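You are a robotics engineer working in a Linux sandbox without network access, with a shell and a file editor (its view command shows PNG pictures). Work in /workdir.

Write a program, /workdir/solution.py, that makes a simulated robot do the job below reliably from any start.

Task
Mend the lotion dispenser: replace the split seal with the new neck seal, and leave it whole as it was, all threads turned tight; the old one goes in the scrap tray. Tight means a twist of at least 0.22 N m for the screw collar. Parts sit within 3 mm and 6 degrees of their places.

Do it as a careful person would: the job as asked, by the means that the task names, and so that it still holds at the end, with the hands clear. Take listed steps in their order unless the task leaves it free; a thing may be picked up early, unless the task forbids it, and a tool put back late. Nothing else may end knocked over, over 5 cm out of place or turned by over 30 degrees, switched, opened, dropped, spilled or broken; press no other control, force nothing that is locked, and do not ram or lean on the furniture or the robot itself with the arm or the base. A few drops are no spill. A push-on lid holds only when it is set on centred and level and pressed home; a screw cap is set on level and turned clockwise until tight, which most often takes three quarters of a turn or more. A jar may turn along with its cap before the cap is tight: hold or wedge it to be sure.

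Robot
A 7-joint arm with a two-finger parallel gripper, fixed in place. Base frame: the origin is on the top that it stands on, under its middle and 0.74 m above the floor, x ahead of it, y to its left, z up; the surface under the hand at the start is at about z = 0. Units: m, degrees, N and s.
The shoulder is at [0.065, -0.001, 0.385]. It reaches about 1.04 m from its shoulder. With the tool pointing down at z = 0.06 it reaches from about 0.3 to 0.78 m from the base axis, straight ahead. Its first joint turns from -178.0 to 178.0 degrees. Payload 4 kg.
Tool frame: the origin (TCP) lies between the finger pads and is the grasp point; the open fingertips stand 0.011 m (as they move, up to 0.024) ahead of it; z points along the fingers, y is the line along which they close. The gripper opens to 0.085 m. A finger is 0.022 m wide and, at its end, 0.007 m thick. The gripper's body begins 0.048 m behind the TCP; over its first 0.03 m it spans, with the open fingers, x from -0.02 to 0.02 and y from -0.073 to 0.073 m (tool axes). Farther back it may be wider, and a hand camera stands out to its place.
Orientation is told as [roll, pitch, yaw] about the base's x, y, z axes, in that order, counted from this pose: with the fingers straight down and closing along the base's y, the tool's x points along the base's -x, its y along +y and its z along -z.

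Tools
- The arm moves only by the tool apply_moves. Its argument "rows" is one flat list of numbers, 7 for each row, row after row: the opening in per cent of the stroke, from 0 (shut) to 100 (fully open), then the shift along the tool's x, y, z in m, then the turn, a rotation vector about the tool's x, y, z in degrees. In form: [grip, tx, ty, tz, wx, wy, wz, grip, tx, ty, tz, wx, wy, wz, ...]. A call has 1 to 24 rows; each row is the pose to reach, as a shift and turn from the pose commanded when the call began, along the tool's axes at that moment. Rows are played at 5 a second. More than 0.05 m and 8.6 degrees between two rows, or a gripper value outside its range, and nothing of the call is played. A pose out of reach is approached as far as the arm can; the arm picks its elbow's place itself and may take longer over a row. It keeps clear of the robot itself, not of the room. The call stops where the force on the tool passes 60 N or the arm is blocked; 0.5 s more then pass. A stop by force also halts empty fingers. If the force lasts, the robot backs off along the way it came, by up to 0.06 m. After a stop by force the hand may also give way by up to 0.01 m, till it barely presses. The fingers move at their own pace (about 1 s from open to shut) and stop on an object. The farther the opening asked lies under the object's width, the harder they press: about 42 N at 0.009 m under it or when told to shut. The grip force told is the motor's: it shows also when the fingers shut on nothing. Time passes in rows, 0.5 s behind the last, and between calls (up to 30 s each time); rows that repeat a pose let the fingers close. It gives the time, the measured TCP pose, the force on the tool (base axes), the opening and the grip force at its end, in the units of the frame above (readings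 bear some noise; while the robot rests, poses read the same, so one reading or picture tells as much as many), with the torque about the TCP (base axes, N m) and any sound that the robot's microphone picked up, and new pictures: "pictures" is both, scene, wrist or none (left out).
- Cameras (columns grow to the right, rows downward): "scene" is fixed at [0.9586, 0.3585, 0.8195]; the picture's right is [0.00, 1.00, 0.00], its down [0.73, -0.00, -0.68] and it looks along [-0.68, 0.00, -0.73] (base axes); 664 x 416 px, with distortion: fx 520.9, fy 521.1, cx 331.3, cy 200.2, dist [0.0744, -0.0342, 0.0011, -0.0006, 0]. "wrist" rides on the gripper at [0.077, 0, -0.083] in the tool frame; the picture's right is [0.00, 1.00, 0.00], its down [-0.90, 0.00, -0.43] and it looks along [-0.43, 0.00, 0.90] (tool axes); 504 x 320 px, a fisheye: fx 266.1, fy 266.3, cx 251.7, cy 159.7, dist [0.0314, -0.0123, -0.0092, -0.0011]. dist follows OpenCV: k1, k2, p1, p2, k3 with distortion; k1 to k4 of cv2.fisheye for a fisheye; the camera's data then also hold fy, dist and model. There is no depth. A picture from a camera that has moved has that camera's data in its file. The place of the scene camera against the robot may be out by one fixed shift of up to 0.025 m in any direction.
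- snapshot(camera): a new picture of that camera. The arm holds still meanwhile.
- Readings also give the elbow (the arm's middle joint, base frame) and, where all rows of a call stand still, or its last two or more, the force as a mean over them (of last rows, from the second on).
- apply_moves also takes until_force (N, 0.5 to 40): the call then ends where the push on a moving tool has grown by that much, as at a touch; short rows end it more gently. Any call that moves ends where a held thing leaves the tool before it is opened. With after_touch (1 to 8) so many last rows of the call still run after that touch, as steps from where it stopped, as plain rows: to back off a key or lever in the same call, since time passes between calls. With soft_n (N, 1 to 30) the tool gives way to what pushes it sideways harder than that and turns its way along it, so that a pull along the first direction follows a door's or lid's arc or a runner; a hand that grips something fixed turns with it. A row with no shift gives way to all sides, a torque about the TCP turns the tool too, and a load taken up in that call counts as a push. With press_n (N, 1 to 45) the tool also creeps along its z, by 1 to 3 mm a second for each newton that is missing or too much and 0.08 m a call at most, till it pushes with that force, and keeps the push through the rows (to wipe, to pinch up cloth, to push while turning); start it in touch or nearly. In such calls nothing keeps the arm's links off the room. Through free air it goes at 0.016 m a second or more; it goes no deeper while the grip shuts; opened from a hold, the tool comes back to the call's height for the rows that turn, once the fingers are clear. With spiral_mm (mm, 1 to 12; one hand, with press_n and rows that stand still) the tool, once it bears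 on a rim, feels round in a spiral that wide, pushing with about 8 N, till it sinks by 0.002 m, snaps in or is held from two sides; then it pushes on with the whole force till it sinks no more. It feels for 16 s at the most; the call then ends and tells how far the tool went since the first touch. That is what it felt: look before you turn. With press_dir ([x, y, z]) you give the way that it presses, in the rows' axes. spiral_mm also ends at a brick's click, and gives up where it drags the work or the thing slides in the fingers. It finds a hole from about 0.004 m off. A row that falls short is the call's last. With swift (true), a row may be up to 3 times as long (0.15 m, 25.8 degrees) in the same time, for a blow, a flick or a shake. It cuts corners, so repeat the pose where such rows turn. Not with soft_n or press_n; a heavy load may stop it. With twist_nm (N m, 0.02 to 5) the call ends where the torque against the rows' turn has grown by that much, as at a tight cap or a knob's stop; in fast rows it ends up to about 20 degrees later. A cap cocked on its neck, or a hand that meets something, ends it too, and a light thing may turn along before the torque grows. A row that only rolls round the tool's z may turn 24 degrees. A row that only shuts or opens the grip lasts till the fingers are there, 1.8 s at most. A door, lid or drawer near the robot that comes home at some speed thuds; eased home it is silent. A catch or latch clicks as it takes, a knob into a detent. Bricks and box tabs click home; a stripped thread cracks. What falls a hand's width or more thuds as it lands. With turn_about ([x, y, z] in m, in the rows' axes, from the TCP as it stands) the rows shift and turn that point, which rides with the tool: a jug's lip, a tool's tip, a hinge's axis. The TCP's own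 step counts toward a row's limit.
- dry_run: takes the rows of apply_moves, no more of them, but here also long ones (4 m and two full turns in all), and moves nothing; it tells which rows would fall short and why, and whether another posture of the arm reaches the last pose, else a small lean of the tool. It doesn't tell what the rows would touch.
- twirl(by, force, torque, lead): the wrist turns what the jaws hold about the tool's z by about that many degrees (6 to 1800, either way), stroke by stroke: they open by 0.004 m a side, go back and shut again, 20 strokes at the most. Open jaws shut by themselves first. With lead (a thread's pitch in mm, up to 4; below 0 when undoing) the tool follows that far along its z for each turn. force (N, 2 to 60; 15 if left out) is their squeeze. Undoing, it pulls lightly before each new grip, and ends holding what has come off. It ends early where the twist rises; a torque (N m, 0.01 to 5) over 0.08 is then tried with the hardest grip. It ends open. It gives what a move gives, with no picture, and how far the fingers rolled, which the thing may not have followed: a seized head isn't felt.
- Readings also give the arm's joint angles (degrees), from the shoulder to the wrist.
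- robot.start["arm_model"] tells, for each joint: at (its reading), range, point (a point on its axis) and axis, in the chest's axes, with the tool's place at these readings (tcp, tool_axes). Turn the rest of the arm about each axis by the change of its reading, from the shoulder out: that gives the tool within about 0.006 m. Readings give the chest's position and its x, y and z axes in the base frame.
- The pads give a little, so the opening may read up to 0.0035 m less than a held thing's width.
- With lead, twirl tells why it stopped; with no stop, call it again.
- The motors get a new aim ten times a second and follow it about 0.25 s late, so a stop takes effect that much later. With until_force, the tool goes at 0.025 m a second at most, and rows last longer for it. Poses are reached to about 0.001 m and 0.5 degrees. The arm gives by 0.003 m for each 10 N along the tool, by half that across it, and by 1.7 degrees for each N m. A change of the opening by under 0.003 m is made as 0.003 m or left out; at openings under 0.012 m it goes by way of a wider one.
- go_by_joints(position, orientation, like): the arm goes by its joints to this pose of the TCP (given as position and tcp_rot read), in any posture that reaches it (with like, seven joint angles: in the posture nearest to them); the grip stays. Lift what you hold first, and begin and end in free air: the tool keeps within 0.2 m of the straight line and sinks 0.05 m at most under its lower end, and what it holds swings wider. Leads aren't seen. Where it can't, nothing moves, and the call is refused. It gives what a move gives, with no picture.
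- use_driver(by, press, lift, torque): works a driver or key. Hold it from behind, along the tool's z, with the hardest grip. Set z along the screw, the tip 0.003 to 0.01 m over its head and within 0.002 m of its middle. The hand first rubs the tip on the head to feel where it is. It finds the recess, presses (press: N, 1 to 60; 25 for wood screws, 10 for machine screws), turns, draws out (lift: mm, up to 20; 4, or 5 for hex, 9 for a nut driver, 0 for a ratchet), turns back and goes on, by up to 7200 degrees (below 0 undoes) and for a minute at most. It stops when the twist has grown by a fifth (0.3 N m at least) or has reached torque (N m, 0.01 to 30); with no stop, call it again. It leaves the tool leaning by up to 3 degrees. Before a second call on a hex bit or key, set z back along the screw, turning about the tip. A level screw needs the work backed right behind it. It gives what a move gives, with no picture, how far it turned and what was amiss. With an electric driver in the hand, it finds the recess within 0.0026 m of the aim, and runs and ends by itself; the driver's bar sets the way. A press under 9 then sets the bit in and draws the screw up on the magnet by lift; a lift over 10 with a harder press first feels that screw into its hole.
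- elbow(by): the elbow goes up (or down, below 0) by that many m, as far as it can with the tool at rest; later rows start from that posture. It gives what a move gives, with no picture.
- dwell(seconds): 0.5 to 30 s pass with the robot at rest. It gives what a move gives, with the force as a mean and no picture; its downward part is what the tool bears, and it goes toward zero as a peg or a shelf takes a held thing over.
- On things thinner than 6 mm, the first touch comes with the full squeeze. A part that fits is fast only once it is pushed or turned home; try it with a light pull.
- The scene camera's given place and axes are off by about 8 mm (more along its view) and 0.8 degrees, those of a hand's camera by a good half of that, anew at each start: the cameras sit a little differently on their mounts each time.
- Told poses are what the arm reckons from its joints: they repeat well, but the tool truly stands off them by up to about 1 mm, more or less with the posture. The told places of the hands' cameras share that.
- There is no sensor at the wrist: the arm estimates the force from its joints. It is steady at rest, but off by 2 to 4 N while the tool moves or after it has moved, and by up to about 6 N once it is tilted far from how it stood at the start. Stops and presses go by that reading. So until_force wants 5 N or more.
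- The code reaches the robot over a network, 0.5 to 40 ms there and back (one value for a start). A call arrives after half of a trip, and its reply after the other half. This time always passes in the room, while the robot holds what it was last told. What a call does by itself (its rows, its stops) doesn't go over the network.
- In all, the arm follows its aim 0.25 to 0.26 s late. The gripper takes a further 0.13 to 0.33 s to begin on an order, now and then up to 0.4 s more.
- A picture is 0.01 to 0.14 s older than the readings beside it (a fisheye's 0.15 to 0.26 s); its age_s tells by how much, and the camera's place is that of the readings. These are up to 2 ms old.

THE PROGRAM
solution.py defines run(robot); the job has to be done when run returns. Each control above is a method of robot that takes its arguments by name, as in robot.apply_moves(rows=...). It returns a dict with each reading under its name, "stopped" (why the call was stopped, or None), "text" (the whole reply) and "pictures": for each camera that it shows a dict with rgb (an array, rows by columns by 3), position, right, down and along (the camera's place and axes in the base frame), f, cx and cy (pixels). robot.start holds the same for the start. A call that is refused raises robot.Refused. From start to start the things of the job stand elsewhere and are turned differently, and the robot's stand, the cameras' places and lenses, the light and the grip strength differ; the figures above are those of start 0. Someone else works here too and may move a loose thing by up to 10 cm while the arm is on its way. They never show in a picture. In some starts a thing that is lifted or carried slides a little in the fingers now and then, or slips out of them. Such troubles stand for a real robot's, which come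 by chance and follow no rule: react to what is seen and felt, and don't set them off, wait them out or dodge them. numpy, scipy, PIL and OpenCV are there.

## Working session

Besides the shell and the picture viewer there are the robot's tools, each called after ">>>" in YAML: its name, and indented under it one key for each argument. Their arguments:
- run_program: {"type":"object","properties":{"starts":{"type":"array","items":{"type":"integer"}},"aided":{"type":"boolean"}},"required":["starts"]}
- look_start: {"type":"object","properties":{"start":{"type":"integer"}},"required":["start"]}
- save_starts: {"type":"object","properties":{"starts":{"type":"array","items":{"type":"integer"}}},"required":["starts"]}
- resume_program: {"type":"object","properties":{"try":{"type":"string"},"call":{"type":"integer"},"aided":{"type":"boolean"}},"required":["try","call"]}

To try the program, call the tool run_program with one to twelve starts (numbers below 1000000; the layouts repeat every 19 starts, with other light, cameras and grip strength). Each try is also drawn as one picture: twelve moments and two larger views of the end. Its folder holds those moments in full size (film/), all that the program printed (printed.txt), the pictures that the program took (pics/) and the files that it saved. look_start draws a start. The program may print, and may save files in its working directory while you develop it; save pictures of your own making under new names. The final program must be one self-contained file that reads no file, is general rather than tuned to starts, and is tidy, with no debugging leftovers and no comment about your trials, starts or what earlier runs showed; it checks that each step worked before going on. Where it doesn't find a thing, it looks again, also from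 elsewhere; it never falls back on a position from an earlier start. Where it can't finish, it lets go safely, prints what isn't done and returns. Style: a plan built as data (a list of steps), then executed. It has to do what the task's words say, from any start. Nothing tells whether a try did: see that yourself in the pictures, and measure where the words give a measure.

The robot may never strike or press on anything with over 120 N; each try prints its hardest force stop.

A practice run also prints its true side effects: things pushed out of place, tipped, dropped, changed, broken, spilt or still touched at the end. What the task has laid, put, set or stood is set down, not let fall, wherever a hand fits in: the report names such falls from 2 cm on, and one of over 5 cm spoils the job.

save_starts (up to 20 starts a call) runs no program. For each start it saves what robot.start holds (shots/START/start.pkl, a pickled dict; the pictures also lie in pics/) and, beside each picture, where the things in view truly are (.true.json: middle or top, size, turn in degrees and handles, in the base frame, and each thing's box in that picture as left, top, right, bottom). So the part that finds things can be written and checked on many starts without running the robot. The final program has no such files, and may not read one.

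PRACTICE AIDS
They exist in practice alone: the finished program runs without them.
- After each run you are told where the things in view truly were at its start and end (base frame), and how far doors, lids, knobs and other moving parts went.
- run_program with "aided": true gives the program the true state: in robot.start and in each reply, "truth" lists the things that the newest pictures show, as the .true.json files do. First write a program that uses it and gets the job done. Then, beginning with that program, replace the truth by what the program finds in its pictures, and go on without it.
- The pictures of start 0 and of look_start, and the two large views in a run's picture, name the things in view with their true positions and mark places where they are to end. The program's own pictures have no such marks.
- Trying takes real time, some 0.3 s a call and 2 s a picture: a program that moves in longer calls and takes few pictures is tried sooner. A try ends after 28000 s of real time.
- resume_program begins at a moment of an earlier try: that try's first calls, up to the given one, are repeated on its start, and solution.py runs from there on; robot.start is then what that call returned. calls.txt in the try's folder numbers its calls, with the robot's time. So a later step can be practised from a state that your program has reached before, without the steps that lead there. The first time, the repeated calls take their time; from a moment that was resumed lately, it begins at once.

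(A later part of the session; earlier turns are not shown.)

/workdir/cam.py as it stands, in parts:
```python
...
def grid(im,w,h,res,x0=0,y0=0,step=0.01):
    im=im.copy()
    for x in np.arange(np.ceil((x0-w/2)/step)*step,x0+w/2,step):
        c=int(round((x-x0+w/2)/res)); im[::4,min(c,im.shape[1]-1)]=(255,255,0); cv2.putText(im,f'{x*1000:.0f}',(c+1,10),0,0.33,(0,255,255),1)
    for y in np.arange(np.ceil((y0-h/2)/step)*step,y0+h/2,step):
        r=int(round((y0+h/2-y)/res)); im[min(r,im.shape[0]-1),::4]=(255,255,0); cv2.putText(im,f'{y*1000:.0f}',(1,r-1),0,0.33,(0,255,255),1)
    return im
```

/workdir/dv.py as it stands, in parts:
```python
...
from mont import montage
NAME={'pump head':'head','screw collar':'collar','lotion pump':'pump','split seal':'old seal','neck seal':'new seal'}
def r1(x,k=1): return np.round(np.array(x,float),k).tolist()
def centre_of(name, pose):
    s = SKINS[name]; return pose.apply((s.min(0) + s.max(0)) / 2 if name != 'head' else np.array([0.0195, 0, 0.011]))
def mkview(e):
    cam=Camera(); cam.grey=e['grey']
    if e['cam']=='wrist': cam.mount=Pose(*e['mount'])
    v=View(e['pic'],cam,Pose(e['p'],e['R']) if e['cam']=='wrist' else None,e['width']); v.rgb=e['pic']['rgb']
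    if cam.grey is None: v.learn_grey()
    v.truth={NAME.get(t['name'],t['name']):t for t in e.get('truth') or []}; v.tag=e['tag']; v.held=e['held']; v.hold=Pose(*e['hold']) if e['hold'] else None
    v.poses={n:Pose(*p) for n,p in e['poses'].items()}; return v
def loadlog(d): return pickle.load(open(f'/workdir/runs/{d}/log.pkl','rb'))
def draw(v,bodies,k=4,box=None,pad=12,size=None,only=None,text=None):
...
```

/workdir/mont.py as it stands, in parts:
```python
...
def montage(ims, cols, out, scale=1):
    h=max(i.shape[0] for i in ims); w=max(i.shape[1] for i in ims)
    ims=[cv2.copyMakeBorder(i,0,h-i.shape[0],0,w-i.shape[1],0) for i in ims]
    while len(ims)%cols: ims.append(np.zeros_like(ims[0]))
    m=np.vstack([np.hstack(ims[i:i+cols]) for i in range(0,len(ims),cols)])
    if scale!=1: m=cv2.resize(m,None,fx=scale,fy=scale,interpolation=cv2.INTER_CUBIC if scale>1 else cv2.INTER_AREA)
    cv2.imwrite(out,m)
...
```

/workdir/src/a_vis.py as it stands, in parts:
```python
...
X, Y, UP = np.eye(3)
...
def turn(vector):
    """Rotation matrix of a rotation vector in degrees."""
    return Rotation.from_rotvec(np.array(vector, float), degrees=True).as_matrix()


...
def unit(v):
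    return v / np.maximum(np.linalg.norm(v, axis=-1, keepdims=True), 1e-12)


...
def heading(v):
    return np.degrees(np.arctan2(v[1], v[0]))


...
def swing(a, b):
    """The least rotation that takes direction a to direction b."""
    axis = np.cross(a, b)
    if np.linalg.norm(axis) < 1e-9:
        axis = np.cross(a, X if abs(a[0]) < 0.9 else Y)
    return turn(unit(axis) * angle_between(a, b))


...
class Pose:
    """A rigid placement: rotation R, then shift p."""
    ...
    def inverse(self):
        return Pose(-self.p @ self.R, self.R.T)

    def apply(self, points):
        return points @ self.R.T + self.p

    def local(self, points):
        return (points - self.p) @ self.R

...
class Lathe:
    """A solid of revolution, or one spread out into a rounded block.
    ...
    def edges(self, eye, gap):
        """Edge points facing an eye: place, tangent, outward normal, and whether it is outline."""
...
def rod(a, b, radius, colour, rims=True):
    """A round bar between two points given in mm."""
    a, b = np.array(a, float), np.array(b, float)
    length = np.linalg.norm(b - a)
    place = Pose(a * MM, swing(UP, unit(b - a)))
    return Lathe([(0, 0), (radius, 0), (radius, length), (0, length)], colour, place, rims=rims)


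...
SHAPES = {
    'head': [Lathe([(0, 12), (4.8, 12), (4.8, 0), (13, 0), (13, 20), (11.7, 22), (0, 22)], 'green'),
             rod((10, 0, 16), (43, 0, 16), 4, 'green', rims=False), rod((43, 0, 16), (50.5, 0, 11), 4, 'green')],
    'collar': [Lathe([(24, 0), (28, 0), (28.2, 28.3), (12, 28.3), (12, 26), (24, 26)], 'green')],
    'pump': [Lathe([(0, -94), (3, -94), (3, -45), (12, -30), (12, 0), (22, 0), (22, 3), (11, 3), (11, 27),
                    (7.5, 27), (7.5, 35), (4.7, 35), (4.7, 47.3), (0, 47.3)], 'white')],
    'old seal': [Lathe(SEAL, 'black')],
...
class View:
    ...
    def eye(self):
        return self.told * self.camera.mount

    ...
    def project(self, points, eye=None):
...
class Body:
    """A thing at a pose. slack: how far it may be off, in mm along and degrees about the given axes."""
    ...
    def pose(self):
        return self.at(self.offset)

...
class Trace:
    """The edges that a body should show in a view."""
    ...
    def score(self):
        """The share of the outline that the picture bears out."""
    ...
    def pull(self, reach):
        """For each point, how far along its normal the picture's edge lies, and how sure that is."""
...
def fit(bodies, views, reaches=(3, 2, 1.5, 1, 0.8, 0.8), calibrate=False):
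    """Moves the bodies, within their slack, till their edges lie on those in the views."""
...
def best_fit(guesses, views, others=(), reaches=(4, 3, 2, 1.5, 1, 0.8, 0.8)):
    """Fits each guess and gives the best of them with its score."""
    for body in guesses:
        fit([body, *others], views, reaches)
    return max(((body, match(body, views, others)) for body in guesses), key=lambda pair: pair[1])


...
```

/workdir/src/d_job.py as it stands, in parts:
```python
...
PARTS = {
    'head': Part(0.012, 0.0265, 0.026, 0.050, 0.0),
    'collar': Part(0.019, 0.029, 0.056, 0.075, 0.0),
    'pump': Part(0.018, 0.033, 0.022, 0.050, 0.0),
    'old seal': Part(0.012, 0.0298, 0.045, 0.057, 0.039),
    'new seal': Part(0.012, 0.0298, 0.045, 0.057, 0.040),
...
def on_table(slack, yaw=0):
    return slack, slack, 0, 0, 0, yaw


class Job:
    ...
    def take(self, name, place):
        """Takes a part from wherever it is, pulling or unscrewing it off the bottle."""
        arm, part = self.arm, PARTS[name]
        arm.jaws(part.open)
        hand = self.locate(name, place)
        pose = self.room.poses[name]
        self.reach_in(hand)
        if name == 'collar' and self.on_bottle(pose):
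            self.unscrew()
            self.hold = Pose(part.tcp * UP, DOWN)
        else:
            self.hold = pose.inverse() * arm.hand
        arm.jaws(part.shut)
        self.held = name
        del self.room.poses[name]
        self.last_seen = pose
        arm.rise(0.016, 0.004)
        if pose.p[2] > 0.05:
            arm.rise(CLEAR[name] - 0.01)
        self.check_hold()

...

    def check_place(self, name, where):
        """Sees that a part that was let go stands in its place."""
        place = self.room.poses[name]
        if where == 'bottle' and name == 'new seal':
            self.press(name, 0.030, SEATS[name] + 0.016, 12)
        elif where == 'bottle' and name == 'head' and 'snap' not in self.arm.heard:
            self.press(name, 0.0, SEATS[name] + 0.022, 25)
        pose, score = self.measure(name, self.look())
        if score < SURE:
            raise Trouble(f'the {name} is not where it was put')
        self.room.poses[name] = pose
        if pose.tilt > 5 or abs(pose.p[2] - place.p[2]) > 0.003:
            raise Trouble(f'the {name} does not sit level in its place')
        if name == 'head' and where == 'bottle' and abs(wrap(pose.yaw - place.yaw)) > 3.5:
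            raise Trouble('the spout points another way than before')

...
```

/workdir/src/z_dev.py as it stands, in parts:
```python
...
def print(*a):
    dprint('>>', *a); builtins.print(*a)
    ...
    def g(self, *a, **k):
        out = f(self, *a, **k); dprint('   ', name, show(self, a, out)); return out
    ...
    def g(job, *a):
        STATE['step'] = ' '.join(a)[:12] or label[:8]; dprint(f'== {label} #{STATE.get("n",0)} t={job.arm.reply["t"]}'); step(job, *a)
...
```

View /workdir/v/m.png

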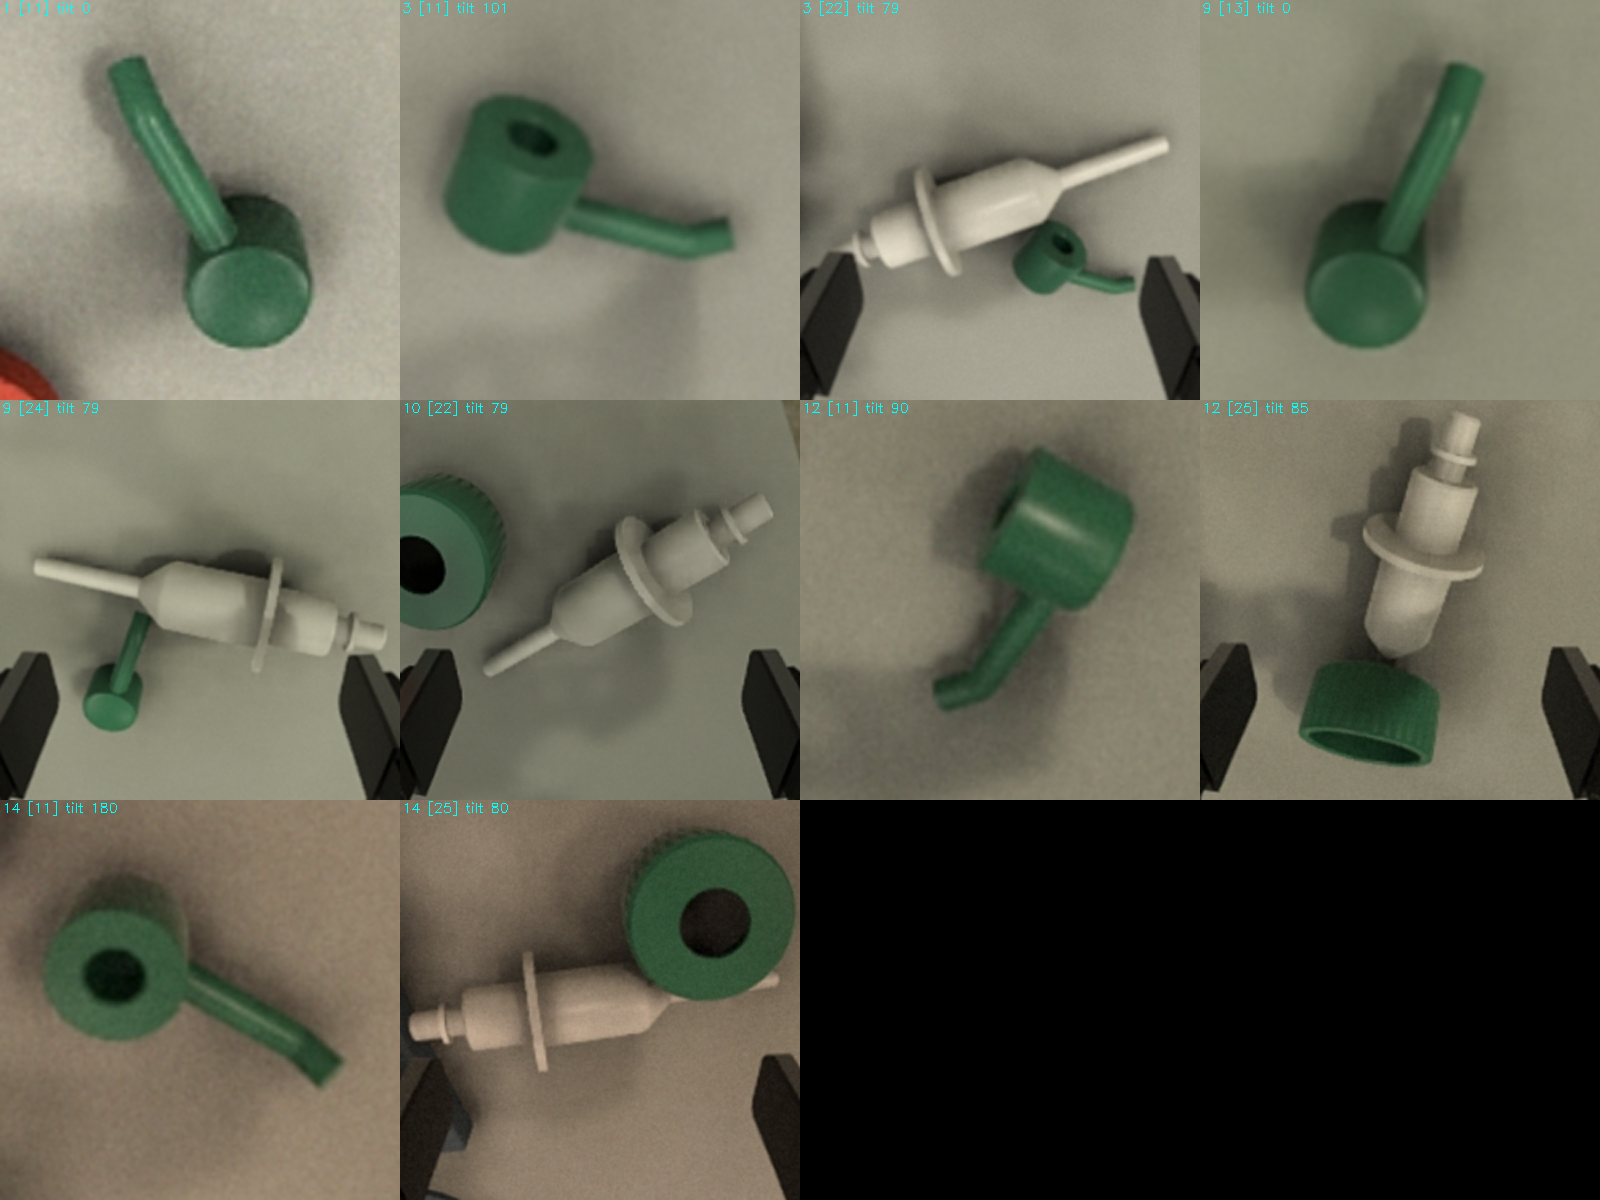

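```bash
cd /workdir && python3 - <<'E'
s=open('src/a_vis.py').read()
s=s.replace("""[(0, -94), (3, -94), (3, -45), (12, -30), (12, 0), (22, 0), (22, 3), (11, 3), (11, 27),
                    (7.5, 27), (7.5, 35), (4.7, 35), (4.7, 47.3), (0, 47.3)]""","""[(0, -94), (3, -94), (3, -52), (12, -42), (12, 0), (21.7, 0), (21.7, 3), (11, 3), (11, 27),
                    (5, 27), (5, 33), (7.5, 33), (7.5, 35), (5, 35), (5, 47), (0, 47)]""")
open('src/a_vis.py','w').write(s)
E
cat > e9.py <<'E'
from dv import *
from cam import grid
def rect(v,pose,ex,w,h,res,x0,y0):
    xs=np.arange(-w/2,w/2,res)+x0; ys=np.arange(h/2,-h/2,-res)+y0
    P=pose.p+xs[None,:,None]*ex[0]+ys[:,None,None]*ex[1]; uv=np.float32(v.project(P))
    return grid(cv2.remap(v.rgb[:,:,::-1],uv[...,0],uv[...,1],cv2.INTER_CUBIC),w,h,res,x0,y0,0.005 if w<0.1 else 0.01)
ims=[]
for s,i in((9,24),(14,25),(10,22)):
    log=loadlog(f'018_start{s}'); V=[mkview(log[j]) for j in (i-1,i,i+1)]; t=V[1].truth['pump']
    G=[]
    for yaw in range(0,360,15):
        R=turn(UP*yaw)@turn(Y*79); G.append(Body('pump',Pose(np.array(t['centre'])+R[:,2]*0.0235,R),(4,4,1,2,2,8),pivot=(0,0,-0.0235)))
    b,sc=best_fit(G,V); P=b.pose; print(sc,r1((centre_of('pump',P)-t['centre'])*1000),P.tilt)
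    v=V[1]; side=unit(np.cross(P.axis,v.eye.p-P.p)); im=rect(v,P,(P.axis,side),0.16,0.05,0.0001,-0.024,0)
    o=SHAPES['pump'][0].outline; cv2.polylines(im,[np.int32(np.c_[(o[:,1]+0.104)/0.0001,(0.025-o[:,0])/0.0001])],False,(255,0,255))
    ims.append(im)
montage(ims[:2],1,'v/a.png'); ims=[]
for s,i in((12,11),(3,11)):
    log=loadlog(f'018_start{s}'); V=[mkview(log[j]) for j in (i-1,i,i+1)]; t=V[1].truth['head']; G=[]
    for sg in(1,-1):
        R=turn(UP*t['yaw'])@turn(Y*13)@turn(X*90*sg); G.append(Body('head',Pose(np.array(t['centre'])-R@[0.0195,0,0.011],R),(4,4,2,10,10,8),pivot=(0.0195,0,0.011)))
    b,sc=best_fit(G,V); P=b.pose; print(sc,r1((centre_of('head',P)-t['centre'])*1000),P.tilt,r1(P.R[2],3),r1(P.p*1000))
    for v in V[1:]:
        ims.append(rect(v,P,(P.R[:,0],P.axis),0.08,0.04,0.0001,0.02,0.011)); ims.append(draw(v,[b],size=(400,400)))
montage([np.hstack([cv2.copyMakeBorder(x,0,402-x.shape[0],0,0,0) for x in ims[k:k+2]]) for k in (0,2,4)],1,'v/m.png')
E
python3 e9.py
```

```text
0.7776248264613738 [0.4, -0.4, 1.1] 80.44811590007319
0.7369001501954505 [-1.4, -0.2, -0.2] 79.84146740207483
0.7895406849585184 [0.0, -0.5, 1.0] 80.32201849020106
0.9299184282620748 [1.4, -0.5, 0.3] 88.20561710155555 [-0.179, -0.983, 0.031] [308.0, 274.2, 12.5]
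0.9452867110570272 [0.6, 0.7, 0.2] 99.74460327518837 [-0.171, 0.971, -0.169] [381.8, 197.8, 14.4]
```

View /workdir/v/a.png

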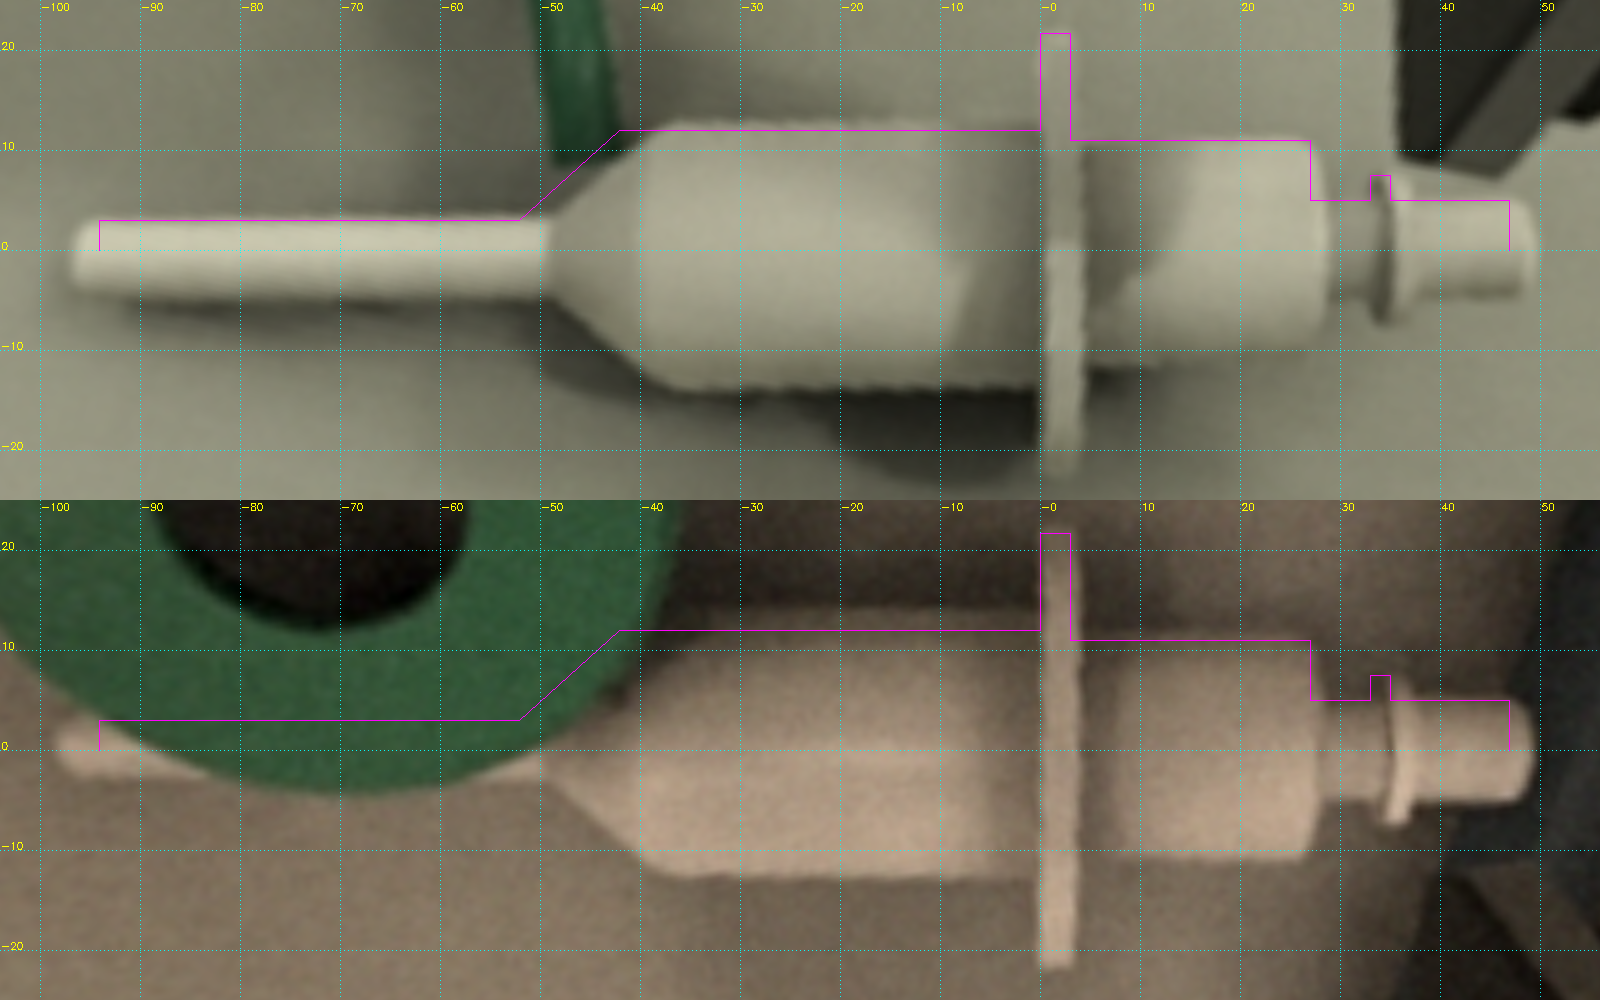

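View /workdir/v/m.png

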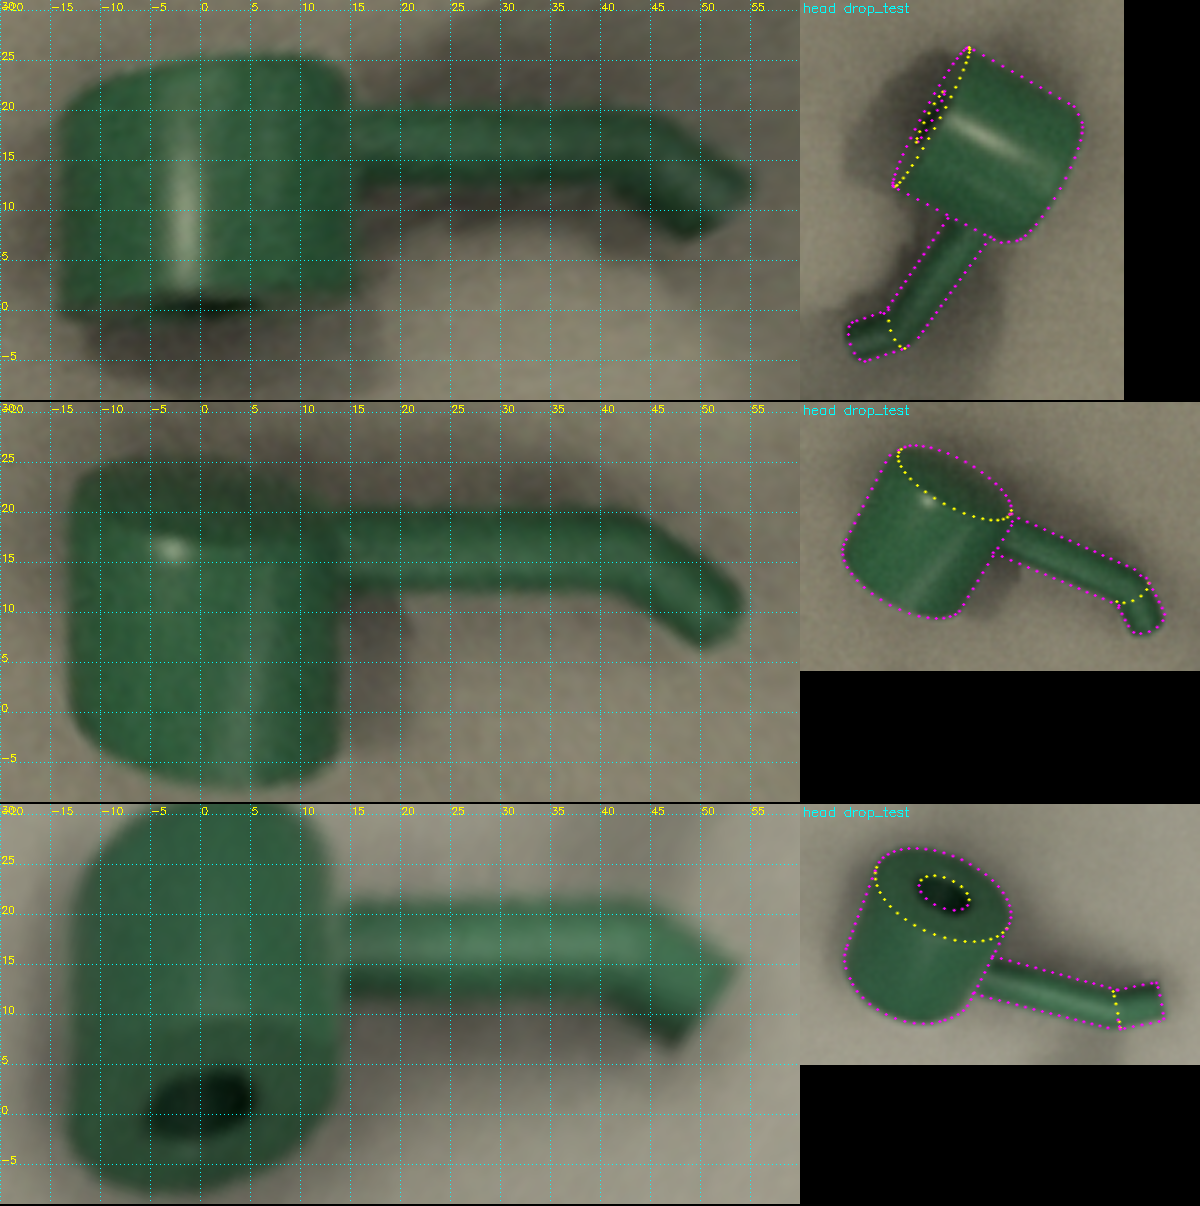

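```bash
cd /workdir && cat > e10.py <<'E'
from dv import *
import collections
MK={
'head':(lambda p:[Lathe([(0,12),(5,12),(5,0),(p[0],0),(p[0],p[1]),(p[2],p[3]),(0,p[3])],'green'),rod((10,0,p[4]),(p[5],0,p[6]),p[9],'green',rims=False),rod((p[5],0,p[6]),(p[7],0,p[8]),p[9],'green')],[13,20,11.7,22,16,43,16,50.5,11,4]),
'collar':(lambda p:[Lathe([(p[0],0),(p[1],0),(p[2],p[3]),(p[4],p[3]),(p[4],p[5]),(p[0],p[5])],'green')],[24.5,28,28.2,28.3,12,26]),
'pump':(lambda p:[Lathe([(0,p[0]),(p[1],p[0]),(p[1],p[2]),(p[3],p[4]),(p[3],0),(p[5],0),(p[5],p[6]),(p[7],p[6]),(p[7],p[8]),(p[9],p[8]),(p[9],p[10]-2),(p[11],p[10]-2),(p[11],p[10]),(p[9],p[10]),(p[9],p[12]),(0,p[12])],'white')],[-94.5,3.6,-48.5,12.8,-37.5,21.7,3,11,27,5,35.5,7.5,47.3]),
'held':(lambda p:[Lathe([(p[0],0),(p[1]-4.7,0),(p[1]-4.7,6),(p[1],6),(p[1],16),(p[0],16)],'red',spread=(p[2],0))],[12,20.7,2.0]),
'new seal':(lambda p:[Lathe([(p[0],0),(18,0),(18,p[2]),(p[1],p[2]),(p[1],p[3]),(p[0],p[3])],'red')],[13.9,22.7,6,16]),
}
name=sys.argv[1]; part='new seal' if name=='held' else name
G=[]
for d in sorted(glob.glob('runs/01[78]_start*')):
    log=loadlog(d[5:]); V=[mkview(e) for e in log]; cam=V[6].camera
    if name in('head','collar'):
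        W=V[:6]
        for v in W: v.camera=cam
        G.append((V[6].poses[name],on_table(3,5*(name=='head')),np.eye(3),W[2:],[Body(n,p) for n,p in V[6].poses.items() if n!=name],'cal'))
    for i,v in enumerate(V):
        if v.hand is None: continue
        if v.held==part and V[i-1].held is None and name!='new seal' and v.tag.endswith('check_hold') and part in v.truth and v.truth[part]['tilt']<2:
            P=v.hand*v.hold.inverse()
            if name=='held': P=Pose(P.p,swing(UP,P.axis)@turn(UP*heading(v.hand.R[:,0])))
            G.append((P,(0.4,0.7,0.4,0.3,0.3,2*(name=='head')),v.hand.R,[v],[],'hand'))
        if name!='held' and v.held is None and v.tag.endswith(('locate','check_place')) and name in v.poses and v.tag.startswith(name) and name in v.truth and np.linalg.norm(centre_of(name,v.poses[name])-v.truth[name]['centre'])<0.004:
            G.append((v.poses[name],(3,3,0.3,0,0,5*(name=='head')),np.eye(3),[v],[Body(n,p) for n,p in v.poses.items() if n!=name],'rest'))
if name=='pump':
    for s,i in((9,24),(3,22),(10,22)):
        log=loadlog(f'018_start{s}'); V=[mkview(log[j]) for j in (i-1,i,i+1)]; t=V[1].truth['pump']; SHAPES[name]=MK[name][0](MK[name][1])
        b,sc=best_fit([Body('pump',Pose(np.array(t['centre'])+R[:,2]*0.0235,R),(4,4,1,2,2,8),pivot=(0,0,-0.0235)) for R in (turn(UP*y)@turn(Y*79) for y in range(0,360,15))],V); G.append((b.pose,(3,3,1,2,2,3),np.eye(3),V,[],'lie'))
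if name=='head':
    for s,i in((12,11),(3,11)):
        log=loadlog(f'018_start{s}'); V=[mkview(log[j]) for j in (i-1,i,i+1)]; t=V[1].truth['head']
        b,sc=best_fit([Body('head',Pose(np.array(t['centre'])-R@[0.0195,0,0.011],R),(4,4,2,10,10,8),pivot=(0.0195,0,0.011)) for R in (turn(UP*t['yaw'])@turn(Y*13)@turn(X*90*sg) for sg in(1,-1))],V); G.append((b.pose,(3,3,1,5,5,5),np.eye(3),V,[],'lie'))
print(collections.Counter(g[-1] for g in G))
make,p=MK[name]; p=np.array(p,float); p0=p.copy()
for it in range(4):
    base=make(p); pert=[make(p+0.3*e) for e in np.eye(len(p))]; H=np.eye(len(p))/1.0**2; g=-H@(p-p0); res=collections.defaultdict(list); ims=[]
    for P,slack,axes,views,others,kind in G:
        SHAPES[part]=base; b=Body(part,P,slack,axes,PARTS[part].middle*UP); fit([b]+others,views,(2,1.5,1,0.8)); free=np.flatnonzero(b.slack)
        Js=[];ws=[];ms=[]
        for v in views:
            b.shape=base; tr=Trace(v,b,others); miss,w=tr.pull(1.0 if it else 1.5)
            J=[np.sum((v.project(b.at(b.offset+0.05*np.eye(6)[k]).apply(tr.at))-tr.pixels)*tr.normal,1)/0.05 for k in free]
            eye=b.pose.local(v.eye.p)
            for sh in pert:
                at=np.vstack([s.edges(eye,0.0002)[0] for s in sh]); j=cKDTree(at).query(tr.at)[1]
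                J.append(np.sum((v.project(b.pose.apply(at[j]))-tr.pixels)*tr.normal,1)/0.3)
            Js.append(np.array(J).T); ws.append(w/4); ms.append(miss); res[kind].append(tr.score())
        J=np.vstack(Js); w=np.concatenate(ws); m=np.concatenate(ms); A=J.T@(J*w[:,None]); r=J.T@(w*m); n=len(free)
        A[:n,:n]+=np.diag(1/b.slack[free]**2); r[:n]-=b.offset[free]/b.slack[free]**2; K=np.linalg.solve(A[:n,:n],A[:n,n:])
        H+=A[n:,n:]-A[n:,:n]@K; g+=r[n:]-K.T@r[:n]
    p+=np.linalg.solve(H,g); print(name,r1(p,2),{k:round(float(np.mean(x)),3) for k,x in res.items()})
print('sd',r1(np.sqrt(np.diag(np.linalg.inv(H))),2))
E
for n in head collar pump held "new seal"; do python3 e10.py "$n" | tail -4; done
```

```text
head [12.88, 19.61, 12.32, 21.52, 16.52, 43.1, 16.31, 50.82, 10.37, 3.85] {'cal': 0.911, 'rest': 0.867, 'hand': 0.806, 'lie': 0.942}
head [12.88, 19.53, 12.37, 21.44, 16.54, 43.14, 16.32, 50.81, 10.33, 3.85] {'cal': 0.912, 'rest': 0.867, 'hand': 0.812, 'lie': 0.941}
head [12.89, 19.55, 12.39, 21.42, 16.54, 43.16, 16.33, 50.81, 10.32, 3.86] {'cal': 0.912, 'rest': 0.865, 'hand': 0.815, 'lie': 0.942}
sd [0.03, 0.28, 0.02, 0.06, 0.13, 0.08, 0.1, 0.08, 0.12, 0.02]
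collar [25.25, 27.57, 28.34, 27.57, 11.59, 27.21] {'cal': 0.808, 'rest': 0.715, 'hand': 0.68}
collar [25.29, 27.52, 28.38, 27.48, 11.54, 27.33] {'cal': 0.813, 'rest': 0.724, 'hand': 0.693}
collar [25.26, 27.51, 28.41, 27.34, 11.49, 27.32] {'cal': 0.816, 'rest': 0.727, 'hand': 0.695}
sd [0.09, 0.04, 0.02, 0.07, 0.03, 0.0]
pump [-95.18, 4.06, -49.27, 13.24, -36.82, 21.96, 2.9, 10.67, 26.78, 5.0, 35.62, 7.59, 47.19] {'rest': 0.814, 'hand': 0.796, 'lie': 0.931}
pump [-95.2, 4.09, -49.26, 13.27, -36.77, 21.98, 2.91, 10.62, 26.79, 5.02, 35.64, 7.6, 47.13] {'rest': 0.817, 'hand': 0.796, 'lie': 0.927}
pump [-95.2, 4.1, -49.27, 13.28, -36.72, 21.98, 2.91, 10.59, 26.81, 5.03, 35.65, 7.6, 47.09] {'rest': 0.819, 'hand': 0.791, 'lie': 0.925}
sd [0.25, 0.04, 0.28, 0.05, 0.24, 0.04, 0.08, 0.04, 0.09, 0.03, 0.08, 0.04, 0.1]
held [12.32, 20.11, 2.54] {'hand': 0.804}
held [12.38, 20.08, 2.57] {'hand': 0.799}
held [12.4, 20.08, 2.57] {'hand': 0.796}
sd [0.07, 0.08, 0.1]
new seal [14.23, 22.88, 5.53, 14.67] {'rest': 0.981}
new seal [14.24, 22.88, 5.57, 14.71] {'rest': 0.981}
new seal [14.24, 22.87, 5.54, 14.69] {'rest': 0.981}
sd [0.06, 0.07, 0.44, 0.29]
```

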